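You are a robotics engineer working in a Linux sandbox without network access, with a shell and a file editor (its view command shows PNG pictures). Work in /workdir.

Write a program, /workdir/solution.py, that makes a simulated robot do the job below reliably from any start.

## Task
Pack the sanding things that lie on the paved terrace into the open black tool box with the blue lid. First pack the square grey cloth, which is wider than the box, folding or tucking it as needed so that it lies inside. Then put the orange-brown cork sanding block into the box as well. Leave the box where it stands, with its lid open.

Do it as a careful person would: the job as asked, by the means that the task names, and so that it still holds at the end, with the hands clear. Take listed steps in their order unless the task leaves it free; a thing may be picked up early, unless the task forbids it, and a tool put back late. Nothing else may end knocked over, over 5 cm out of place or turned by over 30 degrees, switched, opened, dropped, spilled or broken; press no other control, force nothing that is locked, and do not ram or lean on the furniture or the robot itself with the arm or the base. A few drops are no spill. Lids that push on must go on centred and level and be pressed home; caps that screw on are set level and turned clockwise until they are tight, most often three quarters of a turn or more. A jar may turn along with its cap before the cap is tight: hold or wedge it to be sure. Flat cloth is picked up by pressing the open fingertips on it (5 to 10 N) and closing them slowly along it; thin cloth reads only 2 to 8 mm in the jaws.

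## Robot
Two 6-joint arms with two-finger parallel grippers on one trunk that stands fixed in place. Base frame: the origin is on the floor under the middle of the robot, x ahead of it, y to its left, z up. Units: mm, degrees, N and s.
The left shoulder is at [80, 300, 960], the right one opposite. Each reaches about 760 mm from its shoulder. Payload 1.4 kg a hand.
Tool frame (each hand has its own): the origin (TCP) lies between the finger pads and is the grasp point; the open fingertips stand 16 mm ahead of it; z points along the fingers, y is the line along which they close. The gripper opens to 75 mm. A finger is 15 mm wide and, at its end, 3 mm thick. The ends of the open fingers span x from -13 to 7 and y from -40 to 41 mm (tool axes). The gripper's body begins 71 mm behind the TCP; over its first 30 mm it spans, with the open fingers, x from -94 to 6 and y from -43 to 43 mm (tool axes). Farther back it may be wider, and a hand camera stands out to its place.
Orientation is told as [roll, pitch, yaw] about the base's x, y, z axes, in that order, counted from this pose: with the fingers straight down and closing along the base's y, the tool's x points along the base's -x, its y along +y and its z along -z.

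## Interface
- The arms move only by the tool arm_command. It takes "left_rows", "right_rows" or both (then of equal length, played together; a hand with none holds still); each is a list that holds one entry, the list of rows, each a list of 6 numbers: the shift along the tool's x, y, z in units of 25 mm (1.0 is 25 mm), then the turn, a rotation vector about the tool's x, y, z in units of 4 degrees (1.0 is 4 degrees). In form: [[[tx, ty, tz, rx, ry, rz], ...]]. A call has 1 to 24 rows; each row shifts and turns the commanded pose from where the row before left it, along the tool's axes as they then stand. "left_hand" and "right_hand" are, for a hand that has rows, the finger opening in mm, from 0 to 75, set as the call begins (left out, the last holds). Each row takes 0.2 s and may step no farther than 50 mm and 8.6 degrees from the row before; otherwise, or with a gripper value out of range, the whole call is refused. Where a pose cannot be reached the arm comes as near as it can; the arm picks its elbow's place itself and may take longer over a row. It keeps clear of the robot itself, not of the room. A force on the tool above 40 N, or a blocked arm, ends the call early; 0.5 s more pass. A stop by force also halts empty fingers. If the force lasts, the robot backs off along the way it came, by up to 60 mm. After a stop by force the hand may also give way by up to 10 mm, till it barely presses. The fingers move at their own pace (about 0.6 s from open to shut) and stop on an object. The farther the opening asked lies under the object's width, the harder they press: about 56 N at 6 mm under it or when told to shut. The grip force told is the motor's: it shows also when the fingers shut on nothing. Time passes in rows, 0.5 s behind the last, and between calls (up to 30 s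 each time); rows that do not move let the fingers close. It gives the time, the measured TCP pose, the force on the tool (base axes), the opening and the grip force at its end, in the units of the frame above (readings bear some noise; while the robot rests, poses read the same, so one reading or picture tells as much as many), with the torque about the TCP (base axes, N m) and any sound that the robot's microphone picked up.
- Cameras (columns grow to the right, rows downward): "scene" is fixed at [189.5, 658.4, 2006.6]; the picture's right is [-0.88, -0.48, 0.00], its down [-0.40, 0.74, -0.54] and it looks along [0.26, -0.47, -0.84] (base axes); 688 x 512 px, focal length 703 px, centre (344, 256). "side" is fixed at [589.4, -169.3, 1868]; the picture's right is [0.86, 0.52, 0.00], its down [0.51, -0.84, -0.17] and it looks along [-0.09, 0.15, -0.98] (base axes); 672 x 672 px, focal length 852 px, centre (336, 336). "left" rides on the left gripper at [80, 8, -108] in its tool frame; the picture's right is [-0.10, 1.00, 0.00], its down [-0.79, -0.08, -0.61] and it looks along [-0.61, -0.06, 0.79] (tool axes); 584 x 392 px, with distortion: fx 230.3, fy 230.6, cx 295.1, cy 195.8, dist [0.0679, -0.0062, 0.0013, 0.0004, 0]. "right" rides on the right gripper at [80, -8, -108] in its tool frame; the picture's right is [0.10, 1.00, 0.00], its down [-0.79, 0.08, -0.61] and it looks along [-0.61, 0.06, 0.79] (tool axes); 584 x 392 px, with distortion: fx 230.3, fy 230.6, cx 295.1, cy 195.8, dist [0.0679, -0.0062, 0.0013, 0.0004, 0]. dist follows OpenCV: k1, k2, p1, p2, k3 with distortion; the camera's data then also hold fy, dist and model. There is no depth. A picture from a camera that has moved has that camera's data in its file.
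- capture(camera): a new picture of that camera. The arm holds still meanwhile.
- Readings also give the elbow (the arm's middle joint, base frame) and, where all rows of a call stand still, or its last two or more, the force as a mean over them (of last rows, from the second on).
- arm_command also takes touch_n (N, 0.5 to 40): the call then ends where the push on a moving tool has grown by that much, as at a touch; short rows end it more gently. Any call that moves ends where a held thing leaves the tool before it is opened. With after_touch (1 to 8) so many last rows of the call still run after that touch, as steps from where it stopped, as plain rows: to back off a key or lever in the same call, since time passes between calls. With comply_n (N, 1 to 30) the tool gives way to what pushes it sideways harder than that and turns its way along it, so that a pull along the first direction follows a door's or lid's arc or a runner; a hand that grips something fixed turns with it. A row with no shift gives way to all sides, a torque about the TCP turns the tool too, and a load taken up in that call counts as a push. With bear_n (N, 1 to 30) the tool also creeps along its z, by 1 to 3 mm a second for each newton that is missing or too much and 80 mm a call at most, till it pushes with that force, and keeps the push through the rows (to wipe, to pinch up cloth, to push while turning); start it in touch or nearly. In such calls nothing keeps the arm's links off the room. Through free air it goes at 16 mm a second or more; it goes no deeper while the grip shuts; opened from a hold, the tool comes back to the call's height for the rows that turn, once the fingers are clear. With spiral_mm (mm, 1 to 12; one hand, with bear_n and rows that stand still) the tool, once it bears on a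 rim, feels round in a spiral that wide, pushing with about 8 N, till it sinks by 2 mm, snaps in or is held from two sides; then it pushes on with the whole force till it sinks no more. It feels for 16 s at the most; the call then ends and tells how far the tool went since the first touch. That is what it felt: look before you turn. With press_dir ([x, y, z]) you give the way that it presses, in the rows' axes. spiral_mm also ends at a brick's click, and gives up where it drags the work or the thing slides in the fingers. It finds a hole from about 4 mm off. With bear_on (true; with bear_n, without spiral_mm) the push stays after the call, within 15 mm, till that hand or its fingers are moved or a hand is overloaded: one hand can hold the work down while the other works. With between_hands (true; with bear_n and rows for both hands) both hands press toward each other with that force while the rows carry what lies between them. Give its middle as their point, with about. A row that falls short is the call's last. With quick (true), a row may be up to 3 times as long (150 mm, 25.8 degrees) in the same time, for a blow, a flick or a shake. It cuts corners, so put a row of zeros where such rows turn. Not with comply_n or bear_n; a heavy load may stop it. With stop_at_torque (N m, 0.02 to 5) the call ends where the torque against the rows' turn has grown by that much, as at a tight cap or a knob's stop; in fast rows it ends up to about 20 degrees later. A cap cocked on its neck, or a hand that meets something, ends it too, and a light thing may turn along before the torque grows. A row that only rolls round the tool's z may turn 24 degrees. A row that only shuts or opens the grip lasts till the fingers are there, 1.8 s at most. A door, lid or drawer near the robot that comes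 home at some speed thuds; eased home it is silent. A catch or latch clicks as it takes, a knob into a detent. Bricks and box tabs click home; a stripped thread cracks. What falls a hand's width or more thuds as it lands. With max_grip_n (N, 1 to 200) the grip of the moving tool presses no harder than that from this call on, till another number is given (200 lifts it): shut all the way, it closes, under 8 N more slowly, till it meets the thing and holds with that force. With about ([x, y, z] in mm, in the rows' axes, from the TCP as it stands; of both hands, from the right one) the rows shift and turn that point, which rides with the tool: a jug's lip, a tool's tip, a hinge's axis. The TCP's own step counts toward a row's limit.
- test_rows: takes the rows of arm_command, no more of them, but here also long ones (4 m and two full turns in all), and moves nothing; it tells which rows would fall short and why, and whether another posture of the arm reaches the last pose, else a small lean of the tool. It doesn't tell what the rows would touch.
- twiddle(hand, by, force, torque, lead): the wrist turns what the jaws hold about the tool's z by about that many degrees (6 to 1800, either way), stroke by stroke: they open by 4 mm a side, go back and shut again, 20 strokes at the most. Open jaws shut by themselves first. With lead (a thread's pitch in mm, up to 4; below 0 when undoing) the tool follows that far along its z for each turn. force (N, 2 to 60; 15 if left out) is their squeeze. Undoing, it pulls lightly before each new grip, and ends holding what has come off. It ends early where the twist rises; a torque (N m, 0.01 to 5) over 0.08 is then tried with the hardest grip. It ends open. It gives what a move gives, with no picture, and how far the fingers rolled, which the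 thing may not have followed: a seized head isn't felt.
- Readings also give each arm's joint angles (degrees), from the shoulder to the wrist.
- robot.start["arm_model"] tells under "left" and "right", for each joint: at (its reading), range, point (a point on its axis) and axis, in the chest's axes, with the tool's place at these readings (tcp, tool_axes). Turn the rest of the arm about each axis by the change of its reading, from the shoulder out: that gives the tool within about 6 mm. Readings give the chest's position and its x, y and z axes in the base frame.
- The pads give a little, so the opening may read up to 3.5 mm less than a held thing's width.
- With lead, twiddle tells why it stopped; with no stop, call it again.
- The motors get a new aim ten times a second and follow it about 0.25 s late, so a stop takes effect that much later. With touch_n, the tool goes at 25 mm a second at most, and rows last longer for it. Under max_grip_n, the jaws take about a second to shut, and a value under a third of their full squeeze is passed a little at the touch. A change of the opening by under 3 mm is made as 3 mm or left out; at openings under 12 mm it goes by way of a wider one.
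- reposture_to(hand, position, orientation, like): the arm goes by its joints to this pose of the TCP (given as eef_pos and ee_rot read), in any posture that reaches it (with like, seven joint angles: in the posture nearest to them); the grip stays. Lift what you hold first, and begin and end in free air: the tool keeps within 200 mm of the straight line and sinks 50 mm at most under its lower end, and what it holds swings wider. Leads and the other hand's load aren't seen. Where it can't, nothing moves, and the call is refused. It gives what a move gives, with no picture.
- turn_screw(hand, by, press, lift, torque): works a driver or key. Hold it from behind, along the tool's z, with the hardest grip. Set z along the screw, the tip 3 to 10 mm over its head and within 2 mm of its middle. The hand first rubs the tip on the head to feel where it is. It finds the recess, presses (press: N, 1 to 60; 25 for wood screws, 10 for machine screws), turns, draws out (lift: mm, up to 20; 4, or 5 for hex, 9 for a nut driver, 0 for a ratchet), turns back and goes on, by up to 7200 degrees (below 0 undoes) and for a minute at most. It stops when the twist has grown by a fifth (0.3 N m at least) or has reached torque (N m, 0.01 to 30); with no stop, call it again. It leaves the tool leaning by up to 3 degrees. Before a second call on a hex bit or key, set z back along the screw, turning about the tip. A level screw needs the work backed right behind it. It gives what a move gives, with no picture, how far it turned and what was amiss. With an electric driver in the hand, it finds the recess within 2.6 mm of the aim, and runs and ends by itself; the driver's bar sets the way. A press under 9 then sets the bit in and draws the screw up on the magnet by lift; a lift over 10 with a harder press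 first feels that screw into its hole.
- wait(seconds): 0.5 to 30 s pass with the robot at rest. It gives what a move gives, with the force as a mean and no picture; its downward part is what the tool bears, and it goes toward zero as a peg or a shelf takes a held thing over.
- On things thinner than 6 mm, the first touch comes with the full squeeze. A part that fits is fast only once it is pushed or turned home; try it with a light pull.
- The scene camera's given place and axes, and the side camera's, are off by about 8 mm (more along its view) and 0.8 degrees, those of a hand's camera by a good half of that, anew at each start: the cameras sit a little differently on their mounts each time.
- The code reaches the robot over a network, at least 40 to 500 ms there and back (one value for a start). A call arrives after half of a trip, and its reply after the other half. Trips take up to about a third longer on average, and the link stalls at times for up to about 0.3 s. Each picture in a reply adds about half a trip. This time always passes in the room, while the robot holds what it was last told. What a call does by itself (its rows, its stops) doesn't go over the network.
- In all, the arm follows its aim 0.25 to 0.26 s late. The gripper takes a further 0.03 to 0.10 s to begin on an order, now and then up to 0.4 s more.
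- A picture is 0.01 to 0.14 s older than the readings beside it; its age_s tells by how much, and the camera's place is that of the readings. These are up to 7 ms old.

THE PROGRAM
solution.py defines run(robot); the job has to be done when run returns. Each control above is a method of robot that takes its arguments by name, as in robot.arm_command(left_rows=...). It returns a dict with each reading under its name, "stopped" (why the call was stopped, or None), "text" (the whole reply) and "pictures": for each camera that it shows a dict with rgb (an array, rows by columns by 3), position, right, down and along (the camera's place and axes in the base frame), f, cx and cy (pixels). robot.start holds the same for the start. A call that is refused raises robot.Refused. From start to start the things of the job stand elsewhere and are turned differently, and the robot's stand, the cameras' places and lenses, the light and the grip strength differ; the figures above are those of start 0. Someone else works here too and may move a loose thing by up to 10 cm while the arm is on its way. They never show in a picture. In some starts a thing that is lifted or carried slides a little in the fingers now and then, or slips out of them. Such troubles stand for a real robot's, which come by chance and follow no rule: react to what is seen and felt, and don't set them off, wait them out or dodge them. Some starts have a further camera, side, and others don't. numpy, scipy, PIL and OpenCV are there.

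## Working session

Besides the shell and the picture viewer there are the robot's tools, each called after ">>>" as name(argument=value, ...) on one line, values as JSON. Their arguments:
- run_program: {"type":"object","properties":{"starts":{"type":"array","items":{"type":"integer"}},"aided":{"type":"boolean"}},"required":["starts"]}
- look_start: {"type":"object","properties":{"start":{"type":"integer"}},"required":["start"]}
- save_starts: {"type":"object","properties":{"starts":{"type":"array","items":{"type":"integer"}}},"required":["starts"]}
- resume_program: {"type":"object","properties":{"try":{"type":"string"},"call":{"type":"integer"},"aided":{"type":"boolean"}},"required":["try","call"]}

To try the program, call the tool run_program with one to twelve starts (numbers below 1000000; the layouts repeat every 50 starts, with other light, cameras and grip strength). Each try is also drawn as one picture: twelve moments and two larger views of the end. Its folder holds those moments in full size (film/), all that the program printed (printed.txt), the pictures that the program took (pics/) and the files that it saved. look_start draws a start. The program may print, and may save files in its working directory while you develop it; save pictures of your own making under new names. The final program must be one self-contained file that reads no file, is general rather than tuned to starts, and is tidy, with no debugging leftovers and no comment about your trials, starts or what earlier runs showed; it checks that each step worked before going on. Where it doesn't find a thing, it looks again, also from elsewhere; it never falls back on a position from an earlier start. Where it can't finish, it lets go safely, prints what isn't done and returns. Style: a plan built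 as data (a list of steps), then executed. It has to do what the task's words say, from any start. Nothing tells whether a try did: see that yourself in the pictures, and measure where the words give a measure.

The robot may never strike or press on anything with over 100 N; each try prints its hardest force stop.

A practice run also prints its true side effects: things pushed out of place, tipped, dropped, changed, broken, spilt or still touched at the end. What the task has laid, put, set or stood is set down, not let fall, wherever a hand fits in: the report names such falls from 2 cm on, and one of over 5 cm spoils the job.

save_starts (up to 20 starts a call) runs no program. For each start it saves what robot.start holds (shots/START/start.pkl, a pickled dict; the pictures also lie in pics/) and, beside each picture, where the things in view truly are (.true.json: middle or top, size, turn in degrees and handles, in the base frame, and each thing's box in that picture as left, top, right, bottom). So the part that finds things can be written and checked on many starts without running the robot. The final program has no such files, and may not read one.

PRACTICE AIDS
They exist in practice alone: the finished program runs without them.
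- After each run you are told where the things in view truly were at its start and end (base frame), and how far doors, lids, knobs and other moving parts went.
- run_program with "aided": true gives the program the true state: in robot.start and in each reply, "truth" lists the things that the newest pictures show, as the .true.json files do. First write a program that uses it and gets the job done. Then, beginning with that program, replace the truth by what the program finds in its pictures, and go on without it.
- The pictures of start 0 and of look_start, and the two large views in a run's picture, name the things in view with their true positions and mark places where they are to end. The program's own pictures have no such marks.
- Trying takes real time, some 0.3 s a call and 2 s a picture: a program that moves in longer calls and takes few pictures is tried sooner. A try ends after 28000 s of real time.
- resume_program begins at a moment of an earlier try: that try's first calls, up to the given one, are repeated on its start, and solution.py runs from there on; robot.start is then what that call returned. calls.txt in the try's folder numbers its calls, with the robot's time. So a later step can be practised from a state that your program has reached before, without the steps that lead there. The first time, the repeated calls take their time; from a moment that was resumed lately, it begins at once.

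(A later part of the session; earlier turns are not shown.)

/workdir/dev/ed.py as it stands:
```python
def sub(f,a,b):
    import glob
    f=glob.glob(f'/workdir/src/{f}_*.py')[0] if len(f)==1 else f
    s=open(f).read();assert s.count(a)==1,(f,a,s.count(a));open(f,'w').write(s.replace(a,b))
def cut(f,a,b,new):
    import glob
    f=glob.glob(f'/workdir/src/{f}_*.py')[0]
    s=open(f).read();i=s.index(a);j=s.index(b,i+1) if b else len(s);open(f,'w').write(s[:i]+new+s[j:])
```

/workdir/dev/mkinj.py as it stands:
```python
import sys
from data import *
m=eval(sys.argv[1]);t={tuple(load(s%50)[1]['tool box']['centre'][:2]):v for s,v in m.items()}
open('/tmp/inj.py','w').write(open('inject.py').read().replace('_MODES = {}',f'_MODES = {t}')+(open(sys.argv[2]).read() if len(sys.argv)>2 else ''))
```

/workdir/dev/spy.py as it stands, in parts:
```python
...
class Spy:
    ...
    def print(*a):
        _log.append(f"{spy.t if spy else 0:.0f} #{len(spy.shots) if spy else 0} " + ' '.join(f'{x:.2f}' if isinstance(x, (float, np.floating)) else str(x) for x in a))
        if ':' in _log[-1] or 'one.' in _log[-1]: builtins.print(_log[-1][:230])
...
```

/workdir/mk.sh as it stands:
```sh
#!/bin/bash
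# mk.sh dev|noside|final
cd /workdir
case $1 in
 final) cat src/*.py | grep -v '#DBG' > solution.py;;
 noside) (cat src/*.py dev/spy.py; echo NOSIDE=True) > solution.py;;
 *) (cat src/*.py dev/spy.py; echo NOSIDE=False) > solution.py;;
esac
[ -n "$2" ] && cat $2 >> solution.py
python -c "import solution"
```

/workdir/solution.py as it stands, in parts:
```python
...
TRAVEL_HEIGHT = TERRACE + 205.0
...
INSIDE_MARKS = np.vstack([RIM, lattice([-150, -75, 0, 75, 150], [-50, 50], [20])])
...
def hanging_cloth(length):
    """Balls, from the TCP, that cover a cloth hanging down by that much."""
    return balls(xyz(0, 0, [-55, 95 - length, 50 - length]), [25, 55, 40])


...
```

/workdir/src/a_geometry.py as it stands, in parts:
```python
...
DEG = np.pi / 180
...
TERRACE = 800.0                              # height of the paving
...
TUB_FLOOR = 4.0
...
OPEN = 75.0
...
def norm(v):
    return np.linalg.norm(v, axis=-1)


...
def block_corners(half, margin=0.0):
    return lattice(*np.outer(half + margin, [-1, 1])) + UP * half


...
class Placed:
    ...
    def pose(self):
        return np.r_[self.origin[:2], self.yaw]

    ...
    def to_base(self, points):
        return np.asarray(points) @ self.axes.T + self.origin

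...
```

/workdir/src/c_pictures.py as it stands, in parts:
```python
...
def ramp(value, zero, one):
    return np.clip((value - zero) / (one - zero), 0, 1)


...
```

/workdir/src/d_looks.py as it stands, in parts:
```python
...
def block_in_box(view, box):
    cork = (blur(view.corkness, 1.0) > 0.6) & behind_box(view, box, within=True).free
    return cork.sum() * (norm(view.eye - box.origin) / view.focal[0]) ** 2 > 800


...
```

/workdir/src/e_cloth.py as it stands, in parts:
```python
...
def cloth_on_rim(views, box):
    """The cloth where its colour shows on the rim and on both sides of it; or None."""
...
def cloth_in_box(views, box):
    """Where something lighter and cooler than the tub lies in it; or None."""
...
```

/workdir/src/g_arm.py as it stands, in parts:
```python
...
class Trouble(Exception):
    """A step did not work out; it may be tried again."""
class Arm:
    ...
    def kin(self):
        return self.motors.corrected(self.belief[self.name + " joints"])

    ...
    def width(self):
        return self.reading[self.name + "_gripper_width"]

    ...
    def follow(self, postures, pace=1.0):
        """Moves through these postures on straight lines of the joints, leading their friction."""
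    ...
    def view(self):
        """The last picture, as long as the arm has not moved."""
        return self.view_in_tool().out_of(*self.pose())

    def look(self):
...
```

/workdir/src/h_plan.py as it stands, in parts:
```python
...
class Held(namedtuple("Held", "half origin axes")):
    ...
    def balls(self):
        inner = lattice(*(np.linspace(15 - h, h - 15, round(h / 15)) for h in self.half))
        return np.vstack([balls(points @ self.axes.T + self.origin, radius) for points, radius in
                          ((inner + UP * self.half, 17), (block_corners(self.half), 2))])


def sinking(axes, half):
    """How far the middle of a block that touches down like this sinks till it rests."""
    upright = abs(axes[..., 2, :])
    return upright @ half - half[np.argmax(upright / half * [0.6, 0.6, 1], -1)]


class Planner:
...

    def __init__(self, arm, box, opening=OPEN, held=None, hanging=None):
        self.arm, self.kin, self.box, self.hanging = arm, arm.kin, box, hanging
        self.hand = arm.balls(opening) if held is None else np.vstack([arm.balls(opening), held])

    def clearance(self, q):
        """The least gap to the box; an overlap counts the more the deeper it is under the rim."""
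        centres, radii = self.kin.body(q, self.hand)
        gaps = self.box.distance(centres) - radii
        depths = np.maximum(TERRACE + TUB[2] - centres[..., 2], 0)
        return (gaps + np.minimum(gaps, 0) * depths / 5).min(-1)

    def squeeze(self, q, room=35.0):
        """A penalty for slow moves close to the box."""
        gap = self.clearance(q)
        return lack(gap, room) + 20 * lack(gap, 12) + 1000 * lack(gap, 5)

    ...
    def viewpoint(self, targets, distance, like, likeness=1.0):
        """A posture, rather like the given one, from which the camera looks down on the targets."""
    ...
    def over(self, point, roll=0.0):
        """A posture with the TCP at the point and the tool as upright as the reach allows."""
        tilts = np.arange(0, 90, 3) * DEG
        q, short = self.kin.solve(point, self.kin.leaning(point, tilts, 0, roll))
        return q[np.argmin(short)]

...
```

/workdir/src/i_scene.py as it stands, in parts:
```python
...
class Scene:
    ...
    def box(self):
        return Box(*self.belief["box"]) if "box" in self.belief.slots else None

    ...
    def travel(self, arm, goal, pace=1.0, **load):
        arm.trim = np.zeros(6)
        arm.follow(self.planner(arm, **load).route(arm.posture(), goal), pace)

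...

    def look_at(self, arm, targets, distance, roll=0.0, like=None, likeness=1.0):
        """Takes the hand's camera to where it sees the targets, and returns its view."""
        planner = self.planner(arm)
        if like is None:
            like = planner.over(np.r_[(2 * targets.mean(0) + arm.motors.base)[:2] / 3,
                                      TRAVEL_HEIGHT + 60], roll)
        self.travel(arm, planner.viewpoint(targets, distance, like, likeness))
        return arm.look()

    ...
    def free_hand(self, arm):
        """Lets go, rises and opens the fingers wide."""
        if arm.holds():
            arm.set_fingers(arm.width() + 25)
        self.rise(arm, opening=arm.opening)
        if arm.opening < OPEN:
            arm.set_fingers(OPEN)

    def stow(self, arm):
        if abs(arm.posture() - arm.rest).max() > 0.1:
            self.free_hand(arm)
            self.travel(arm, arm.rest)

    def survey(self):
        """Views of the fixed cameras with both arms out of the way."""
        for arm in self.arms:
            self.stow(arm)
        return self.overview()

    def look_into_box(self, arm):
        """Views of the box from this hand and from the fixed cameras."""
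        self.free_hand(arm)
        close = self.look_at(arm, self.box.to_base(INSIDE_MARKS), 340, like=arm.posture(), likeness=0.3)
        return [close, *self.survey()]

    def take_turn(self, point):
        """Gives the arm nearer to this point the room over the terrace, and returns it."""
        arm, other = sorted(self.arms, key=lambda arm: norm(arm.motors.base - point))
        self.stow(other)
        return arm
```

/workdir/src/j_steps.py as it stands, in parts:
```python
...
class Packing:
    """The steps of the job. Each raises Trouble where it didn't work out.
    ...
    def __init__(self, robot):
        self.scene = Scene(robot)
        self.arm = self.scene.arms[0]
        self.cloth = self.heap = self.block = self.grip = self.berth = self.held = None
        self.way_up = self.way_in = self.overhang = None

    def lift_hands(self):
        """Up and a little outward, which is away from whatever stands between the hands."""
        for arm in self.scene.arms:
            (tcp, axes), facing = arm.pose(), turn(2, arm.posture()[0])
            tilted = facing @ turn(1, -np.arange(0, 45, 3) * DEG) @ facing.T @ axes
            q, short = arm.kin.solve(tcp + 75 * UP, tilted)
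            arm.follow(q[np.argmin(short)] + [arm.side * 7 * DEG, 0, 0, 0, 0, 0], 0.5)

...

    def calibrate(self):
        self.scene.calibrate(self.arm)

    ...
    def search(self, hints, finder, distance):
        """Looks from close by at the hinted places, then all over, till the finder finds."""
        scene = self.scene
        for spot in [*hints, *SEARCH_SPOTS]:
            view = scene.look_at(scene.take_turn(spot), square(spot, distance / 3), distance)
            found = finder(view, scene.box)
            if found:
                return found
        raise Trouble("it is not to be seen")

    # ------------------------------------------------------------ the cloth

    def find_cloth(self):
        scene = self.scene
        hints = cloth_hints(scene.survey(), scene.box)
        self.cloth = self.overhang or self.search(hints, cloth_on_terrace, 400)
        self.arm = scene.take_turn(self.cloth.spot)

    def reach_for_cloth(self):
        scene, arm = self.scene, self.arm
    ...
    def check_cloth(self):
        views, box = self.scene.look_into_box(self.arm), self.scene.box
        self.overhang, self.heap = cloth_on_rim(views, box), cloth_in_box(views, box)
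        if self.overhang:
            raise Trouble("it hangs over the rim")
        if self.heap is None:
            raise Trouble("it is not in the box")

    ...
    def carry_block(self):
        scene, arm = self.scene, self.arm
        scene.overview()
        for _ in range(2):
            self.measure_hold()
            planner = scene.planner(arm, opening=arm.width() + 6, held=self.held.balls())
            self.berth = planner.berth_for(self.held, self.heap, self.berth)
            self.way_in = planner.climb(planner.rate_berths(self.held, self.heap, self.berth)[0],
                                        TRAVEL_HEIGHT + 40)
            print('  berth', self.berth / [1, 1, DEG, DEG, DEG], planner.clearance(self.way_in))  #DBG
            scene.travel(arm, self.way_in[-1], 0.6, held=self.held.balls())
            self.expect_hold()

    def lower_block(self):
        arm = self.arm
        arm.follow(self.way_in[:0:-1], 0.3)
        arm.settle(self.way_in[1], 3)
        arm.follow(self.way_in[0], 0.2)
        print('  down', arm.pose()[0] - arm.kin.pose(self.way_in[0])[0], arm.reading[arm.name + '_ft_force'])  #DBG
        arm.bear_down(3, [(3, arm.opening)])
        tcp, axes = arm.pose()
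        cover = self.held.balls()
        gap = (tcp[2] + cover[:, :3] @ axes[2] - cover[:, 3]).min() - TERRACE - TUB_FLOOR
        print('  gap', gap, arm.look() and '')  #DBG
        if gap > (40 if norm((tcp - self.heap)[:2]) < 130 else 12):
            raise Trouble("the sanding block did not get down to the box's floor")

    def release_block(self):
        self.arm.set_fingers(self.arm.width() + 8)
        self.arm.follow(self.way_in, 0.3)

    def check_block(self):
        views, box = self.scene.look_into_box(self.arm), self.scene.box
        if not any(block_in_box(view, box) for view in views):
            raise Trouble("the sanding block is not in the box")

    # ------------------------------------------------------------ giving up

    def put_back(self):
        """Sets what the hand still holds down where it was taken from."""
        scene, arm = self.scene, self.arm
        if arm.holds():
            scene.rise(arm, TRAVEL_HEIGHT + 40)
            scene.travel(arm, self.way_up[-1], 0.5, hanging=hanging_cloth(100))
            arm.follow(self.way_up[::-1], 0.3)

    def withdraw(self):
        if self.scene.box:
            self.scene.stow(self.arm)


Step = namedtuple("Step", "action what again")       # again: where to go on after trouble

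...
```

```bash
cd /workdir && for r in runs/010*; do echo $r; grep -A7 "  down" $r/log.txt | cut -c1-110; done; grep -B3 -A14 "stopped" runs/010_start24/log.txt | cut -c1-200 | head -60
```

```text
runs/010_start15
182 #28   down [ 2.2  0.1 -1.2] [7.3, 1.5, 1.9]
183 #28    bear [498.  -40.2 887.7] 61.30 [10.0, 1.0, 4.1] None
184 #29    look 5 [-0.3 -1.5 -1.6 -0.4  0.6 -0.2] [488.4  79.9 103.1]
184 #29   gap -1.94 
186 #29       TRUE sanding block [497. -41. 819. 100.] 
196 #30    look 6 [ 0.6 -0.5 -1.   0.1  0.1 -0.1] [488.2  79.7 103.1]
201 #32 Done: the cloth and the sanding block lie in the tool box.
201 #32 end
runs/010_start2
211 #28   down [-0.6 -1.5 -1.5] [7.4, -2.8, 1.5]
212 #28    bear [ 621.8 -194.2  906.3] 61.60 [6.1, -2.2, 2.4] None
213 #29    look 4 [-0.8 -1.6 -1.2 -0.2  0.4 -0.4] [623.8 -53.7  97. ]
213 #29   gap -2.86 
215 #29       TRUE sanding block [ 628. -142.  819.   85.] 
224 #30    look 5 [-0.6  2.3  0.5 -0.2 -0.   0.2] [624.  -53.5  97. ]
230 #32 Done: the cloth and the sanding block lie in the tool box.
230 #32 end
runs/010_start24
262 #40   down [-0.1 -1.8 -1.1] [6.9, -2.0, 1.1]
263 #40    bear [545.4 -69.5 889.6] 61.10 [-0.5, -0.7, 3.4] None
264 #41    look 7 [-0.2 -1.4 -1.  -0.4  0.4 -0.4] [543.5  29.8 100. ]
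264 #41   gap -2.65 
266 #41       TRUE sanding block [547. -73. 819. 107.] 
276 #42    look 8 [ 0.3  0.2 -1.   0.3  0.5  0.1] [543.5  29.8 100. ]
283 #44 Done: the cloth and the sanding block lie in the tool box.
283 #44 end
runs/010_start5
222 #27   down [-1.9 -0.1  3.4] [1.1, 0.9, 3.1]
223 #27    bear [ 499.9 -130.1  842.9] 63.40 [2.8, 2.8, 4.8] None
224 #28    look 7 [-0.3  0.2 -1.3 -0.2  0.4  0. ] [505.7 -41.5 261. ]
224 #28   gap 2.77 
227 #28       TRUE sanding block [ 500. -138.  819.  -82.] 
238 #29    look 8 [-0.1  0.6 -1.4 -0.2 -0.1  0.1] [505.6 -41.6 261. ]
243 #31 Done: the cloth and the sanding block lie in the tool box.
243 #31 end
runs/010_start7
186 #27   down [ 5.  -3.6 16.6] [-1.9, 0.7, 4.2]
187 #27    bear [ 601.1 -181.6  891.6] 62.60 [-4.3, -0.2, 3.5] None
188 #28    look 8 [-0.7 -1.7 -1.2 -0.3 -0.  -0.7] [589.9 -75.   85.5]
188 #28   gap 16.34 
188 #28 Could not set the block down in the box: the sanding block did not get down to the box's floor
191 #28       TRUE sanding block [ 601. -189.  976.   86.] 
191 #29       TRUE sanding block [ 601. -189.  978.   86.] 
191 #31    look 9 [-0.1 -0.  -1.8  0.2  0.2 -0.1] [589.8 -75.1  85.5]
--
204 #32   down [ 2.4 -3.3 11.8] [-10.4, 2.2, 2.5]
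206 #32       TRUE sanding block [ 610. -187.  867.   92.] 
206 #32    bear [ 605.3 -181.4  886.8] 62.50 [-2.5, 0.6, 3.7] None
206 #33    look 10 [-0.4 -1.4 -0.8 -0.  -0.  -0.3] [589.7 -75.1  85.5]
206 #33   gap 10.03 
208 #33       TRUE sanding block [ 621. -176.  819.   91.] 
217 #34    look 11 [ 0.9 -0.7 -1.2 -0.1 -0.1  0.1] [589.6 -75.3  85.5]
224 #36 Done: the cloth and the sanding block lie in the tool box.
180 #26   hold 0.94 0.95 [-9.2  0.   1.6] [-0.   3.1  0. ]
180 #26   berth [-85.5 -15.3 177.5   9.9  57.4] [ 8.5 22.9 33.2 49.1]
187 #26       TRUE sanding block [ 604. -239.  815.    8.] 
187 #26 stopped in row 15 (right hand) the held thing left the tool; the commanded pose is now the measured one
188 #26 Could not carry the block over the box: the right arm stopped: stopped in row 15 (right hand): the held thing left the tool; the commanded pose is now the measured one
188 #26 Could not lift the block: the hand is empty
196 #27    look 4 [ 1.3  0.7 -1.7 -0.   0.4  0.1] [543.5  29.9 100. ]
202 #29 Could not see that the block lies inside: the sanding block is not in the box
208 #32    look 5 [ 0.2 -0.2  0.1  0.2  0.1  0.1] [543.6  29.9 100. ]
210 #33    look 6 [-0.1  0.2 -0.3  0.2  0.1 -0. ] [543.7  30.  100. ]
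210 #33 block [ 608.3 -239.8    7.8] [-1.6  0.2  0.8 -0.  -0.2 -0.1]
210 #33 plan [  0.   30.3   8.3 -27.2   5. ] [19.4 22. ]
224 #34    look 6 [-0.2  0.5 -0.  -0.  -0.   0. ] [543.7  30.  100. ]
224 #34 block [ 607.4 -238.2    7.9] [-1.8 -0.7  1.1  0.  -0.1  0.2]
226 #34       settle [2.5 1.3 7.9] [ 0.   0.7 -2.9  1.6  0.2 -0.2]
227 #34   tcp [24.1 -3.2 60.1] 1.34
227 #35    look 6 [-0.3  0.3 -0.  -0.  -0.  -0. ] [543.7  30.  100. ]
227 #35 block [ 609.3 -237.5    8.2] [-2.7 -0.8  1.4  0.  -0.1  0.3]
229 #35       settle [2.7 1.  3.4] [ 0.1  0.8 -2.2  0.7  0.  -0. ]
```

```bash
cd /workdir/dev && python - <<'E'
from ed import *
sub('h','''    def __init__(self, arm, box, opening=OPEN, held=None, hanging=None):
        self.arm, self.kin, self.box, self.hanging = arm, arm.kin, box, hanging
''','''    def __init__(self, arm, box, opening=OPEN, held=None, hanging=None, margin=0.0):
        self.arm, self.kin, self.box, self.hanging, self.margin = arm, arm.kin, box, hanging, margin
''')
sub('h','        gap = self.clearance(q)\n','        gap = self.clearance(q) - self.margin\n')
sub('j','''            arm.follow(q[np.argmin(short)] + [arm.side * 7 * DEG, 0, 0, 0, 0, 0], 0.5)''','''            goal = q[np.argmin(short)] + [arm.side * 7 * DEG, 0, 0, 0, 0, 0]
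            arm.follow(np.clip(goal, arm.kin.low, arm.kin.high), 0.5)''')
sub('j','''            planner = scene.planner(arm, opening=arm.width() + 6, held=self.held.balls())
''','''            planner = scene.planner(arm, opening=arm.width() + 6, held=self.held.balls(),
                                    margin=8 * self.hold_ups)
''')
sub('j','''        self.way_up = self.way_in = self.overhang = None
''','''        self.way_up = self.way_in = self.overhang = self.views = None
        self.hold_ups = 0
''')
cut('j','        tcp, axes = arm.pose()\n        cover','    def release_block','''        (tcp, axes), held = arm.pose(), self.held
        corners = tcp + (block_corners(held.half) @ held.axes.T + held.origin) @ axes.T
        gap = corners[:, 2].min() - TERRACE - TUB_FLOOR
        cushion = 30 * ramp(norm((corners - self.heap)[:, :2]).min(), 110, 60)
        print('  gap', gap, cushion, sinking(axes @ held.axes, held.half), arm.look() and '')  #DBG
        if gap - cushion > min(8 + 6 * self.hold_ups, 48 - sinking(axes @ held.axes, held.half)):
            self.hold_ups += 1
            raise Trouble("it did not get down to the box's floor")

''')
sub('j','''        views, box = self.scene.look_into_box(self.arm), self.scene.box
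        self.overhang, self.heap = cloth_on_rim(views, box), cloth_in_box(views, box)
''','''        self.overhang = cloth_on_rim(self.views, self.scene.box)
        self.heap = cloth_in_box(self.views, self.scene.box)
''')
cut('j','    def check_block','    # ------------------------------------------------------------ giving','''    def check_block(self):
        if not any(block_in_box(view, self.scene.box) for view in self.views):
            raise Trouble("it is not in the box")

''')
sub('j','''    # ------------------------------------------------------------ the cloth
''','''    def look_inside(self):
        scene, arm = self.scene, self.arm
        scene.free_hand(arm)
        close = scene.look_at(arm, scene.box.to_base(INSIDE_MARKS), 340, likeness=0.3)
        self.views = [close, *scene.survey()]

    # ------------------------------------------------------------ the cloth
''')
cut('i','    def look_into_box','    def take_turn','')
cut('i','    def look_at','    def calibrate','''    def look_at(self, arm, targets, distance, roll=0.0, likeness=1.0):
        """Takes the hand's camera to where it sees the targets, and returns its view."""
        planner = self.planner(arm)
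        like = planner.over(np.r_[(2 * targets.mean(0) + arm.motors.base)[:2] / 3,
                                  TRAVEL_HEIGHT + 60], roll)
        self.travel(arm, planner.viewpoint(targets, distance, like, likeness))
        return arm.look()

''')
sub('j','hanging=hanging_cloth(100)','hanging=HANGING_CLOTH[:1]')
cut('j','Step = namedtuple',None,'''Step = namedtuple("Step", "what action again")       # again: where to go on after trouble

PLAN = [
    Step("lift the hands", Packing.lift_hands, "find the tool box"),
    Step("find the tool box", Packing.find_box, "lift the hands"),

    Step("find the cloth", Packing.find_cloth, "look for the cloth in the box"),
    Step("calibrate the arm for the cloth", Packing.calibrate, "find the cloth"),
    Step("reach for the cloth", Packing.reach_for_cloth, "find the cloth"),
    Step("pinch the cloth", Packing.pinch_cloth, "find the cloth"),
    Step("lift the cloth", Packing.lift_cloth, "look for the cloth in the box"),
    Step("lower the cloth into the box", Packing.lower_cloth, "lift the cloth"),
    Step("release the cloth", Packing.release_cloth, "look for the cloth in the box"),
    Step("look for the cloth in the box", Packing.look_inside, "look for the cloth in the box"),
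    Step("see that the cloth lies inside", Packing.check_cloth, "find the cloth"),

    Step("find the block", Packing.find_block, "look at the packed box"),
    Step("calibrate the arm for the block", Packing.calibrate, "find the block"),
    Step("reach for the block", Packing.reach_for_block, "find the block"),
    Step("grip the block", Packing.grip_block, "find the block"),
    Step("lift the block", Packing.lift_block, "look at the packed box"),
    Step("carry the block over the box", Packing.carry_block, "lift the block"),
    Step("set the block down in the box", Packing.lower_block, "lift the block"),
    Step("release the block", Packing.release_block, "look at the packed box"),
    Step("look at the packed box", Packing.look_inside, "look at the packed box"),
    Step("see that the block lies inside", Packing.check_block, "find the block"),
    Step("see that the cloth still lies inside", Packing.check_cloth, "look at the packed box"),
]
GIVING_UP = [Step("put back what is held", Packing.put_back, None),
             Step("take the hands away", Packing.withdraw, None)]
TRIES = 5


def attempt(robot, job, step):
    """Runs a step and tells whether it worked. A picture that can't be made out is a failure."""
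    try:
        robot.step = step.what  #DBG
        step.action(job)
    except (Trouble, robot.Refused, ValueError, IndexError, cv2.error) as trouble:
        if not isinstance(trouble, Trouble): print(traceback.format_exc()[-600:])  #DBG
        print(f"Could not {step.what}: {trouble}")
        return False
    return True


def run(robot):
    job, names = Packing(robot), [step.what for step in PLAN]
    index, failures = 0, [0] * len(PLAN)
    robot.job = job  #DBG
    while index < len(PLAN):
        if attempt(robot, job, PLAN[index]):
            index += 1
            continue
        failures[index] += 1
        if failures[index] == TRIES:
            for step in GIVING_UP:
                attempt(robot, job, step)
            print("Not done:", "; ".join(names[index:]))
            return
        index = names.index(PLAN[index].again)
    print("Done: the cloth and the sanding block lie in the tool box.")
''')
sub('j','''        if self.scene.box:
            self.scene.stow(self.arm)''','''        if self.scene.box:
            self.scene.clear_away()''')
sub('i','''    def survey(self):
        """Views of the fixed cameras with both arms out of the way."""
        for arm in self.arms:
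            self.stow(arm)
''','''    def clear_away(self, but=None):
        for arm in self.arms:
            if arm is not but:
                self.stow(arm)

    def survey(self):
        """Views of the fixed cameras with both arms out of the way."""
        self.clear_away()
''')
cut('i','    def take_turn',None,'''    def nearer_arm(self, point):
        return min(self.arms, key=lambda arm: norm(arm.motors.base - point))


''')
sub('i','''        planner = self.planner(arm)
        like =''','''        self.clear_away(but=arm)
        planner = self.planner(arm)
        like =''')
s=open('../src/j_steps.py').read().replace('take_turn','nearer_arm');open('../src/j_steps.py','w').write(s)
E
cat > collect_end.py <<'E'
PLAN[11:] = []
E
python mkinj.py "{50:(0,0,300),54:(200,0,350),56:(235,0,350),62:(90,-100,350),53:(100,110,350),66:(185,0,260)}" collect_end.py && cd .. && ./mk.sh dev /tmp/inj.py
```

```text
(no output)
```

>>> run_program(starts=[50,54,56,62,53,66], aided=true)

```text
start 50: the program ran to its end; ended at 185 s after 79 calls; force stops 0; side effects: none; picture: runs/012_start50/film.png
truly, at the start (base frame, mm): rag middle [609.0, 389.0, 803.0], its own corners [[747.0, 524.0, 803.0], [483.0, 528.0, 804.0], [476.0, 261.0, 803.0], [740.0, 258.0, 804.0]], 100% lying open; tool box middle [620.0, 20.0, 861.0], turned -90.0 degrees; sanding block middle [549.0, -259.0, 815.0], turned -56.0 degrees; started screw middle [770.0, -353.0, 845.0], turned -90.0 degrees; wood chip middle [778.0, 254.0, 801.0], turned 10.0 degrees; brown screw box left flap middle [798.0, 414.0, 910.0], turned to 6.0 degrees (shut 0.0, open 110.0); short batten middle [813.0, -353.0, 827.0], turned 0.0 degrees; pointed picket middle [769.0, -516.0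, 809.0], turned -90.0 degrees
truly, at the end (base frame, mm): rag middle [646.0, 109.0, 829.0], its own corners [[608.0, 106.0, 806.0], [640.0, 166.0, 807.0], [565.0, 136.0, 811.0], [582.0, 105.0, 810.0]], 25% lying open; tool box middle [620.0, 20.0, 861.0], turned -90.0 degrees; sanding block middle [549.0, -259.0, 815.0], turned -56.0 degrees
truly, parts that move: brown screw box left flap turns from 0 (shut) to 110 (open) degrees: 6 at the start, 6 to 6 on the way, 6 at the end; brown screw box lock tab turns from -89 (shut) to 110 (open) degrees: 22 at the start, 22 to 22 on the way, 22 at the end; tool box lid turns from 0 (shut) to 105 (open) degrees: 105 at the start, 105 to 105 on the way, 105 at the end; brown screw box lid turns from 0 (shut) to 170 (open) degrees: 177.2 at the start, 177.2 to 177.2 on the way, 177.2 at the end; brown screw box right flap turns from 0 (shut) to 110 (open) degrees: 14 at the start, 14 to 14 on the way, 14 at the end; tape hook slides from 0 (shut) to 56 (open) mm: 56 at the start, 56 to 56 on the way, 56 at the end; outer tape length slides from 0 (shut) to 56 (open) mm: 56 at the start, 56 to 56 on the way, 56 at the end
83 #8 Could not lower the cloth into the box: practice drop
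83 #8 Could not lift the cloth: the hand is empty
104 #11 Could not see that the cloth lies inside: it is not in the box
165 #17 lf.arm.width() + 28)
    ~~~~~~~~~~~~~~~~~~~~^^^^^^^^^^^^^^^^^^^^^^^
  File "solution.py", line 930, in set_fingers
    self.pause()
    ~~~~~~~~~~^^
  File "solution.py", line 926, in pause
    self.play([self.aim] * 4)
 
165 #17 Could not release the cloth: list index out of range
184 #20 Done: the cloth and the sanding block lie in the tool box.

start 54: the program ran to its end; ended at 85 s after 42 calls; force stops 0; side effects: none; picture: runs/012_start54/film.png
truly, at the start (base frame, mm): rag middle [559.0, 389.0, 803.0], its own corners [[697.0, 524.0, 803.0], [433.0, 528.0, 804.0], [426.0, 261.0, 803.0], [690.0, 258.0, 804.0]], 100% lying open; tool box middle [576.0, -11.0, 861.0], turned -84.0 degrees; sanding block middle [510.0, -309.0, 815.0], turned -22.0 degrees; started screw middle [720.0, -353.0, 845.0], turned -90.0 degrees; wood chip middle [728.0, 254.0, 801.0], turned 10.0 degrees; brown screw box left flap middle [748.0, 414.0, 910.0], turned to 6.0 degrees (shut 0.0, open 110.0); short batten middle [763.0, -353.0, 827.0], turned 0.0 degrees; pointed picket middle [719.0, -516.0, 809.0], turned -90.0 degrees; brown screw box lock tab middle [803.0, 363.0, 912.0], turned to 22.0 degrees (shut -89.0, open 110.0); started screw middle [808.0, -353.0, 845.0], turned -90.0 degrees; brown screw box middle [813.0, 392.0, 854.0], turned -18.0 degrees; wood chip middle [827.0, 303.0, 801.0], turned -40.0 degrees
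truly, at the end (base frame, mm): rag middle [563.0, 137.0, 827.0], its own corners [[637.0, 70.0, 872.0], [586.0, 148.0, 866.0], [466.0, 140.0, 828.0], [642.0, 184.0, 827.0]], 24% lying open; tool box middle [576.0, -11.0, 861.0], turned -84.0 degrees; sanding block middle [510.0, -309.0, 815.0], turned -22.0 degrees
truly, parts that move: brown screw box left flap turns from 0 (shut) to 110 (open) degrees: 6 at the start, 6 to 6 on the way, 6 at the end; brown screw box lock tab turns from -89 (shut) to 110 (open) degrees: 22 at the start, 22 to 22 on the way, 22 at the end; tool box lid turns from 0 (shut) to 105 (open) degrees: 105 at the start, 105 to 105 on the way, 105 at the end; brown screw box lid turns from 0 (shut) to 170 (open) degrees: 177.2 at the start, 177.2 to 177.2 on the way, 177.2 at the end; brown screw box right flap turns from 0 (shut) to 110 (open) degrees: 14 at the start, 14 to 14 on the way, 14 at the end; tape hook slides from 0 (shut) to 56 (open) mm: 56 at the start, 56 to 56 on the way, 56 at the end; outer tape length slides from 0 (shut) to 56 (open) mm: 56 at the start, 56 to 56 on the way, 56 at the end; middle tape length slides from 0 (shut) to 56 (open) mm: 56 at the start, 56 to 56 on the way, 56 at the end
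74 #8 Could not lower the cloth into the box: practice drop
74 #8 Could not lift the cloth: the hand is empty
84 #11 Done: the cloth and the sanding block lie in the tool box.

start 56: the program ran to its end; ended at 157 s after 75 calls; force stops 0; side effects: none; picture: runs/012_start56/film.png
truly, at the start (base frame, mm): rag middle [509.0, 439.0, 803.0], its own corners [[647.0, 574.0, 803.0], [383.0, 578.0, 804.0], [376.0, 311.0, 803.0], [640.0, 308.0, 804.0]], 100% lying open; tool box middle [520.0, 70.0, 861.0], turned -90.0 degrees; sanding block middle [454.0, -264.0, 815.0], turned 36.0 degrees; started screw middle [670.0, -303.0, 845.0], turned -90.0 degrees; pointed picket middle [669.0, -466.0, 809.0], turned -90.0 degrees; short batten middle [713.0, -303.0, 827.0], turned 0.0 degrees; pointed picket middle [758.0, -466.0, 809.0], turned -90.0 degrees; brown screw box left flap middle [698.0, 464.0, 910.0], turned to 6.0 degrees (shut 0.0, open 110.0)
truly, at the end (base frame, mm): rag middle [521.0, 149.0, 823.0], its own corners [[429.0, 118.0, 807.0], [539.0, 165.0, 833.0], [475.0, 257.0, 807.0], [503.0, 185.0, 814.0]], 34% lying open; tool box middle [520.0, 70.0, 861.0], turned -90.0 degrees; sanding block middle [454.0, -264.0, 815.0], turned 36.0 degrees
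truly, parts that move: brown screw box left flap turns from 0 (shut) to 110 (open) degrees: 6 at the start, 6 to 6 on the way, 6 at the end; brown screw box lock tab turns from -89 (shut) to 110 (open) degrees: 22 at the start, 22 to 22 on the way, 22 at the end; tool box lid turns from 0 (shut) to 105 (open) degrees: 105 at the start, 105 to 105 on the way, 105 at the end; brown screw box lid turns from 0 (shut) to 170 (open) degrees: 177.2 at the start, 177.2 to 177.2 on the way, 177.2 at the end; brown screw box right flap turns from 0 (shut) to 110 (open) degrees: 14 at the start, 14 to 14 on the way, 14 at the end; tape hook slides from 0 (shut) to 56 (open) mm: 56 at the start, 56 to 56 on the way, 56 at the end
67 #8 Could not lower the cloth into the box: practice drop
67 #8 Could not lift the cloth: the hand is empty
86 #11 Could not see that the cloth lies inside: it is not in the box
157 #20 Done: the cloth and the sanding block lie in the tool box.

start 62: the program ran to its end; ended at 156 s after 68 calls; force stops 0; side effects: none; picture: runs/012_start62/film.png
truly, at the start (base frame, mm): rag middle [509.0, 439.0, 803.0], its own corners [[647.0, 574.0, 803.0], [383.0, 578.0, 804.0], [376.0, 311.0, 803.0], [640.0, 308.0, 804.0]], 100% lying open; tool box middle [446.0, 45.0, 861.0], turned -93.0 degrees; sanding block middle [458.0, -251.0, 815.0], turned 164.0 degrees; started screw middle [670.0, -303.0, 845.0], turned -90.0 degrees; short batten middle [713.0, -303.0, 827.0], turned 0.0 degrees; pointed picket middle [669.0, -466.0, 809.0], turned -90.0 degrees; tool box lid middle [620.0, 35.0, 1017.0], turned to 105.0 degrees (shut 0.0, open 105.0); started screw middle [758.0, -303.0, 845.0], turned -90.0 degrees; brown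 screw box left flap middle [698.0, 464.0, 910.0], turned to 6.0 degrees (shut 0.0, open 110.0); pointed picket middle [758.0, -466.0, 809.0], turned -90.0 degrees; brown screw box lock tab middle [753.0, 413.0, 912.0], turned to 22.0 degrees (shut -89.0, open 110.0); wood chip middle [777.0, 353.0, 801.0], turned -40.0 degrees; brown screw box middle [763.0, 442.0, 854.0], turned -18.0 degrees
truly, at the end (base frame, mm): rag middle [454.0, 125.0, 827.0], its own corners [[429.0, 119.0, 807.0], [431.0, 144.0, 811.0], [416.0, 235.0, 807.0], [482.0, 90.0, 806.0]], 26% lying open; tool box middle [446.0, 45.0, 861.0], turned -93.0 degrees; sanding block middle [458.0, -251.0, 815.0], turned 164.0 degrees
truly, parts that move: tool box lid turns from 0 (shut) to 105 (open) degrees: 105 at the start, 105 to 105 on the way, 105 at the end; brown screw box left flap turns from 0 (shut) to 110 (open) degrees: 6 at the start, 6 to 6 on the way, 6 at the end; brown screw box lock tab turns from -89 (shut) to 110 (open) degrees: 22 at the start, 22 to 22 on the way, 22 at the end; brown screw box lid turns from 0 (shut) to 170 (open) degrees: 177.2 at the start, 177.2 to 177.2 on the way, 177.2 at the end; brown screw box right flap turns from 0 (shut) to 110 (open) degrees: 14 at the start, 14 to 14 on the way, 14 at the end; tape hook slides from 0 (shut) to 56 (open) mm: 56 at the start, 56 to 56 on the way, 56 at the end; outer tape length slides from 0 (shut) to 56 (open) mm: 56 at the start, 56 to 56 on the way, 56 at the end; middle tape length slides from 0 (shut) to 56 (open) mm: 56 at the start, 56 to 56 on the way, 56 at the end
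80 #8 Could not lower the cloth into the box: practice drop
80 #8 Could not lift the cloth: the hand is empty
90 #11 Could not see that the cloth lies inside: it hangs over the rim
155 #18 Done: the cloth and the sanding block lie in the tool box.

start 53: the program ran to its end; ended at 88 s after 41 calls; force stops 0; side effects: none; picture: runs/012_start53/film.png
truly, at the start (base frame, mm): rag middle [509.0, 389.0, 803.0], its own corners [[647.0, 524.0, 803.0], [383.0, 528.0, 804.0], [376.0, 261.0, 803.0], [640.0, 258.0, 804.0]], 100% lying open; tool box middle [483.0, 21.0, 861.0], turned -71.0 degrees; sanding block middle [379.0, -290.0, 815.0], turned 63.0 degrees; started screw middle [670.0, -353.0, 845.0], turned -90.0 degrees; short batten middle [713.0, -353.0, 827.0], turned 0.0 degrees; pointed picket middle [669.0, -516.0, 809.0], turned -90.0 degrees; tool box lid middle [648.0, 79.0, 1017.0], turned to 105.0 degrees (shut 0.0, open 105.0); started screw middle [758.0, -353.0, 845.0], turned -90.0 degrees; brown screw box middle [763.0, 392.0, 854.0], turned -18.0 degrees; pointed picket middle [758.0, -516.0, 809.0], turned -90.0 degrees; brown screw box lid middle [788.0, 470.0, 913.0], turned to 177.2 degrees (shut 0.0, open 170.0); wood chip middle [669.0, 617.0, 801.0], turned 25.0 degrees
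truly, at the end (base frame, mm): rag middle [482.0, 119.0, 826.0], its own corners [[535.0, 159.0, 871.0], [561.0, 80.0, 847.0], [545.0, 85.0, 832.0], [536.0, 74.0, 845.0]], 24% lying open; tool box middle [483.0, 21.0, 861.0], turned -71.0 degrees; sanding block middle [379.0, -290.0, 815.0], turned 63.0 degrees
truly, parts that move: tool box lid turns from 0 (shut) to 105 (open) degrees: 105 at the start, 105 to 105 on the way, 105 at the end; brown screw box lid turns from 0 (shut) to 170 (open) degrees: 177.2 at the start, 177.2 to 177.2 on the way, 177.2 at the end; brown screw box left flap turns from 0 (shut) to 110 (open) degrees: 6 at the start, 6 to 6 on the way, 6 at the end; brown screw box lock tab turns from -89 (shut) to 110 (open) degrees: 22 at the start, 22 to 22 on the way, 22 at the end; brown screw box right flap turns from 0 (shut) to 110 (open) degrees: 14 at the start, 14 to 14 on the way, 14 at the end; tape hook slides from 0 (shut) to 56 (open) mm: 56 at the start, 56 to 56 on the way, 56 at the end; outer tape length slides from 0 (shut) to 56 (open) mm: 56 at the start, 56 to 56 on the way, 56 at the end
71 #8 Could not lower the cloth into the box: practice drop
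71 #8 Could not lift the cloth: the hand is empty
88 #11 Done: the cloth and the sanding block lie in the tool box.

start 66: the program ran to its end; ended at 85 s after 41 calls; force stops 0; side effects: none; picture: runs/012_start66/film.png
truly, at the start (base frame, mm): rag middle [509.0, 389.0, 803.0], its own corners [[647.0, 524.0, 803.0], [383.0, 528.0, 804.0], [376.0, 261.0, 803.0], [640.0, 258.0, 804.0]], 100% lying open; tool box middle [487.0, 37.0, 861.0], turned -97.0 degrees; sanding block middle [438.0, -299.0, 815.0], turned 159.0 degrees; short batten middle [713.0, -353.0, 827.0], turned 0.0 degrees; pointed picket middle [669.0, -516.0, 809.0], turned -90.0 degrees; started screw middle [758.0, -353.0, 845.0], turned -90.0 degrees; brown screw box left flap middle [698.0, 414.0, 910.0], turned to 6.0 degrees (shut 0.0, open 110.0); pointed picket middle [758.0, -516.0, 809.0], turned -90.0 degrees; tool box lid middle [660.0, 15.0, 1017.0], turned to 105.0 degrees (shut 0.0, open 105.0)
truly, at the end (base frame, mm): rag middle [499.0, 180.0, 825.0], its own corners [[589.0, 103.0, 831.0], [424.0, 236.0, 882.0], [440.0, 230.0, 818.0], [574.0, 216.0, 847.0]], 26% lying open; tool box middle [487.0, 37.0, 861.0], turned -97.0 degrees; sanding block middle [438.0, -299.0, 815.0], turned 159.0 degrees
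truly, parts that move: brown screw box left flap turns from 0 (shut) to 110 (open) degrees: 6 at the start, 6 to 6 on the way, 6 at the end; tool box lid turns from 0 (shut) to 105 (open) degrees: 105 at the start, 105 to 105 on the way, 105 at the end; brown screw box lock tab turns from -89 (shut) to 110 (open) degrees: 22 at the start, 22 to 22 on the way, 22 at the end; brown screw box lid turns from 0 (shut) to 170 (open) degrees: 177.2 at the start, 177.2 to 177.2 on the way, 177.2 at the end; brown screw box right flap turns from 0 (shut) to 110 (open) degrees: 14 at the start, 14 to 14 on the way, 14 at the end; tape hook slides from 0 (shut) to 56 (open) mm: 56 at the start, 56 to 56 on the way, 56 at the end
75 #8 Could not lower the cloth into the box: practice drop
75 #8 Could not lift the cloth: the hand is empty
84 #11 Done: the cloth and the sanding block lie in the tool box.
```

```bash
cd /workdir; for s in 50 56 62; do echo == $s; grep -v "look \|settle\|bear" runs/012_start$s/log.txt | cut -c1-130 | tail -n +8; done; sed -n 66,76p runs/012_start50/calls.txt | cut -c1-300; grep -h "rim \|in box" runs/012_start{53,54,66}/log.txt
```

```text
== 50
62 #8       TRUE rag [613. 390. 805.   0.] 829.00
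64 #8       TRUE rag [617. 391. 806.   0.] 837.00
74 #8       TRUE rag [ 654.  398. 1155.    0.] 1239.00
76 #8       TRUE rag [ 650.  396. 1185.    0.] 1269.00
77 #8       TRUE rag [ 651.  396. 1171.    0.] 1256.00
80 #8       TRUE rag [ 641.  393. 1016.    0.] 1097.00
82 #8       TRUE rag [645. 393. 819.   0.] 873.00
83 #8 Could not lower the cloth into the box: practice drop
83 #8 Could not lift the cloth: the hand is empty
104 #11 rim 0.00
104 #11 in box [ 52. -40.  35.] 0.00
104 #11 Could not see that the cloth lies inside: it is not in the box
110 #14 cloth [652. 532. 805.] 0.17 [648. 372. 805.] 0.60
112 #15 cloth [640. 528. 805.] 0.16 [648. 372. 805.] 0.62
112 #15 pinch [-0.1 -0.  -0.  -0.5] 224.36
121 #15       TRUE rag [645. 394. 817.   0.] 868.00
123 #15       TRUE rag [645. 395. 815.   0.] 860.00
125 #15       TRUE rag [647. 392. 815.   0.] 859.00
127 #15       TRUE rag [649. 391. 815.   0.] 860.00
129 #15       TRUE rag [654. 393. 818.   0.] 863.00
135 #15       TRUE rag [666. 395. 817.   0.] 860.00
142 #15       TRUE rag [ 697.  395. 1213.    0.] 1282.00
143 #15       TRUE rag [ 695.  395. 1225.    0.] 1294.00
150 #17       TRUE rag [ 658.  167. 1210.    0.] 1260.00
152 #17       TRUE rag [ 640.  114. 1211.    0.] 1259.00
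160 #17       TRUE rag [628. 114. 973.   0.] 1037.00
163 #17       TRUE rag [637. 117. 846.   0.] 906.00
165 #17       TRUE rag [646. 110. 829.   0.] 880.00
165 #17 lf.arm.width() + 28)
    ~~~~~~~~~~~~~~~~~~~~^^^^^^^^^^^^^^^^^^^^^^^
  File "solution.py", line 930, in set_fingers
    self.pause()
    ~~~~~~~~~~^^
  File "solution.py", line 926, in pause
    self.play([self.aim] * 4)
    ~~~~~~~~~^^^^^^^^^^^^^^^^
  File "solution.py", line 1653, in play
    _play(self, poses, *a, **k)
    ~~~~~^^^^^^^^^^^^^^^^^^^^^^
  File "solution.py", line 909, in play
    print(self.reading["text"].split("chest axes")[1].split("\n", 1)[1].replace(":", ""))  #DBG
          ~~~~~~~~~~~~~~~~~~~~~~~~~~~~~~~~~~~~~~~~~~~~~~~~~~~~~~~~~~^^^
IndexError: list index out of range

165 #17 Could not release the cloth: list index out of range
184 #20 rim 0.00
184 #20 in box [-96.  20.  35.] 0.74
184 #20 Done: the cloth and the sanding block lie in the tool box.
184 #20 end
== 56
49 #8       TRUE rag [509. 439. 805.   0.] 825.00
50 #8       TRUE rag [510. 440. 807.   0.] 833.00
59 #8       TRUE rag [ 536.  452. 1155.    0.] 1250.00
60 #8       TRUE rag [ 534.  453. 1185.    0.] 1281.00
63 #8       TRUE rag [ 530.  303. 1079.    0.] 1171.00
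65 #8       TRUE rag [536. 332. 821.   0.] 857.00
67 #8 Could not lower the cloth into the box: practice drop
67 #8 Could not lift the cloth: the hand is empty
86 #11 rim 0.02
86 #11 in box [ 52. -56.  35.] 0.00
86 #11 Could not see that the cloth lies inside: it is not in the box
91 #14 cloth [692. 252. 805.] 0.15 [540. 324. 805.] 0.75
92 #15 cloth [692. 252. 805.] 0.14 [540. 324. 805.] 0.73
92 #15 pinch [-0.   0.1  1.2 -0.1] 91.06
100 #15       TRUE rag [536. 331. 819.   0.] 855.00
101 #15       TRUE rag [536. 331. 816.   0.] 852.00
104 #15       TRUE rag [538. 330. 819.   0.] 860.00
116 #15       TRUE rag [ 565.  325. 1197.    0.] 1280.00
117 #15       TRUE rag [ 565.  326. 1219.    0.] 1304.00
124 #17       TRUE rag [ 549.  233. 1223.    0.] 1307.00
130 #17       TRUE rag [ 532.  154. 1217.    0.] 1269.00
136 #17       TRUE rag [525. 152. 985.   0.] 1051.00
140 #17       TRUE rag [519. 155. 843.   0.] 905.00
142 #17       TRUE rag [523. 152. 829.   0.] 890.00
147 #17       TRUE rag [521. 149. 823.   0.] 852.00
157 #20 rim 0.02
157 #20 in box [-80.  -4.  35.] 0.79
157 #20 Done: the cloth and the sanding block lie in the tool box.
157 #20 end
== 62
54 #8       TRUE rag [509. 440. 805.   0.] 827.00
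56 #8       TRUE rag [510. 442. 807.   0.] 834.00
69 #8       TRUE rag [ 541.  454. 1156.    0.] 1249.00
71 #8       TRUE rag [ 543.  455. 1177.    0.] 1269.00
75 #8       TRUE rag [ 358.  131. 1072.    0.] 1162.00
77 #8       TRUE rag [ 359.  133. 1072.    0.] 1162.00
78 #8       TRUE rag [369. 139. 883.   0.] 953.00
80 #8 Could not lower the cloth into the box: practice drop
80 #8 Could not lift the cloth: the hand is empty
90 #11 rim 0.77
90 #11 in box [-100.  -80.   35.] 0.62
90 #11 Could not see that the cloth lies inside: it hangs over the rim
90 #13 pinch [ 0.   0.1  0.5 -0.1] 53.54
106 #13       TRUE rag [369. 137. 886.   0.] 959.00
108 #13       TRUE rag [370. 137. 888.   0.] 961.00
110 #13       TRUE rag [370. 135. 889.   0.] 963.00
116 #13       TRUE rag [ 393.  121. 1210.    0.] 1273.00
123 #15       TRUE rag [ 451.  124. 1193.    0.] 1260.00
125 #15       TRUE rag [ 464.  121. 1196.    0.] 1263.00
132 #15       TRUE rag [460. 123. 965.   0.] 1042.00
136 #15       TRUE rag [455. 118. 837.   0.] 891.00
138 #15       TRUE rag [455. 124. 827.   0.] 871.00
155 #18 rim 0.06
155 #18 in box [-76.  -4.  35.] 0.76
155 #18 Done: the cloth and the sanding block lie in the tool box.
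155 #18 end
66 150.4 s arm_command
67 152.5 s arm_command
68 154.1 s arm_command
69 159.8 s arm_command
70 163.4 s arm_command
71 165.4 s arm_command
72 168.0 s arm_command
73 169.8 s arm_command
74 174.2 s arm_command
75 174.4 s capture
76 180.3 s arm_command
88 #11 rim 0.00
88 #11 in box [-92.  36.  35.] 0.88
84 #11 rim 0.03
84 #11 in box [-148.   16.   35.] 0.66
84 #11 rim 0.01
84 #11 in box [-144.   -8.   35.] 0.73
```

View /workdir/runs/012_start62/film.png

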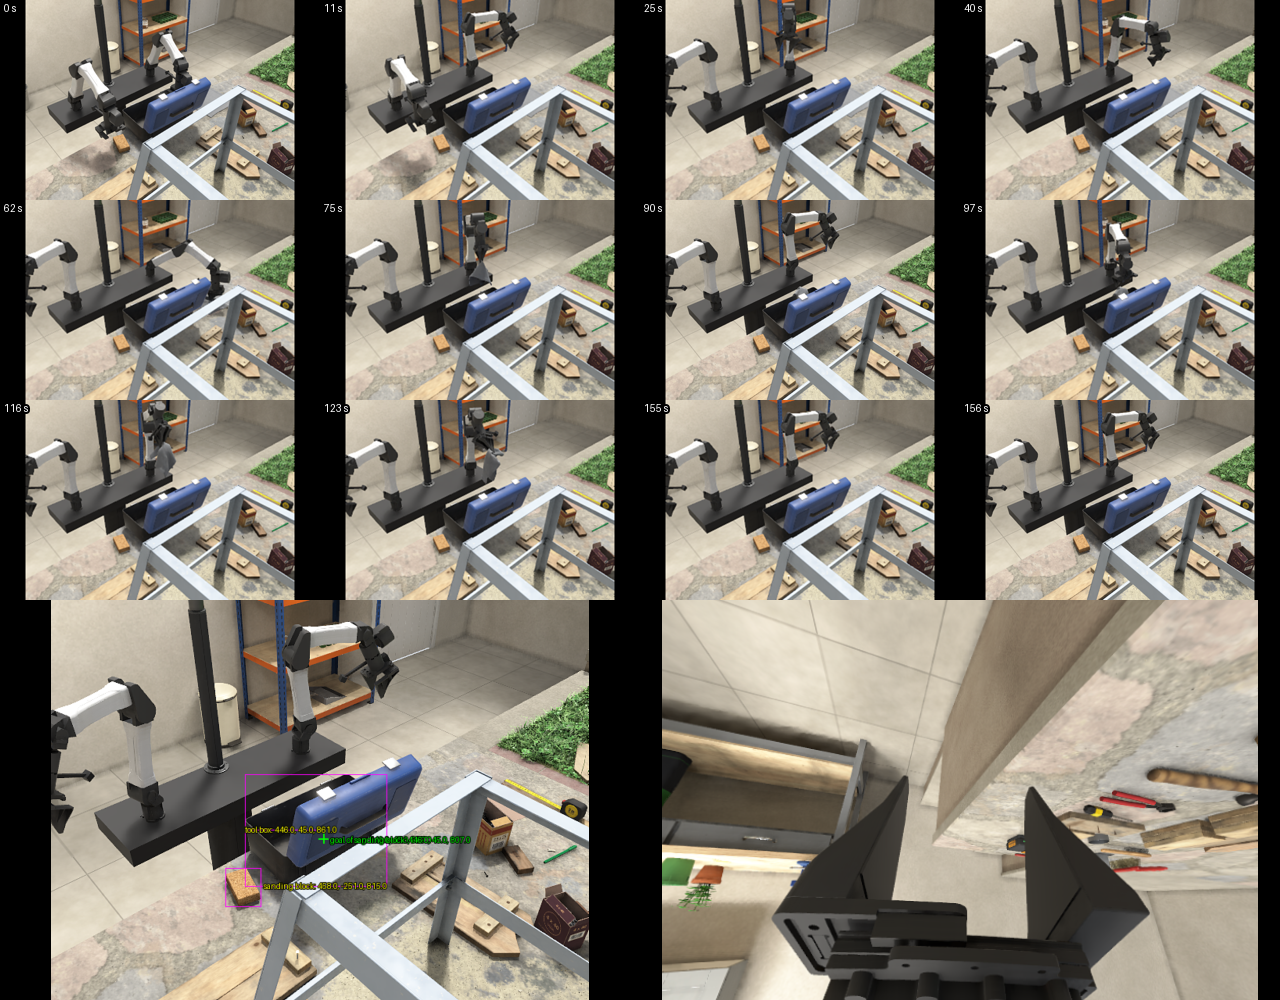

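```bash
cd /workdir && grep -rhi "short" runs/*/printed.txt runs/*/log.txt | cut -c1-400 | sort | uniq | head; cat > solution.py <<'E'
def run(robot):
    print(robot.start["text"], robot.start["stopped"], list(robot.start))
    for i in range(4):
        r = robot.arm_command(right_rows=[[[0,0,-1.2,0,0,0]]*5])
        print([l for l in r["text"].split("\n") if not l.startswith(("left_","right_","chest"))], r["stopped"], r["right_eef_pos"])
E
```

```text
{'stopped': None, 'text': 'right hand would fall short: row 2 (row 2: joint 4 at its end (1 is at the shoulder); short by 458.0 mm and 0.0 degrees; no clear posture reaches the last pose from here)', 'right hand would fall short': 'row 2 (row 2: joint 4 at its end (1 is at the shoulder); short by 458.0 mm and 0.0 degrees; no clear posture reaches the last pose from here)', 'pictures': {}}
```

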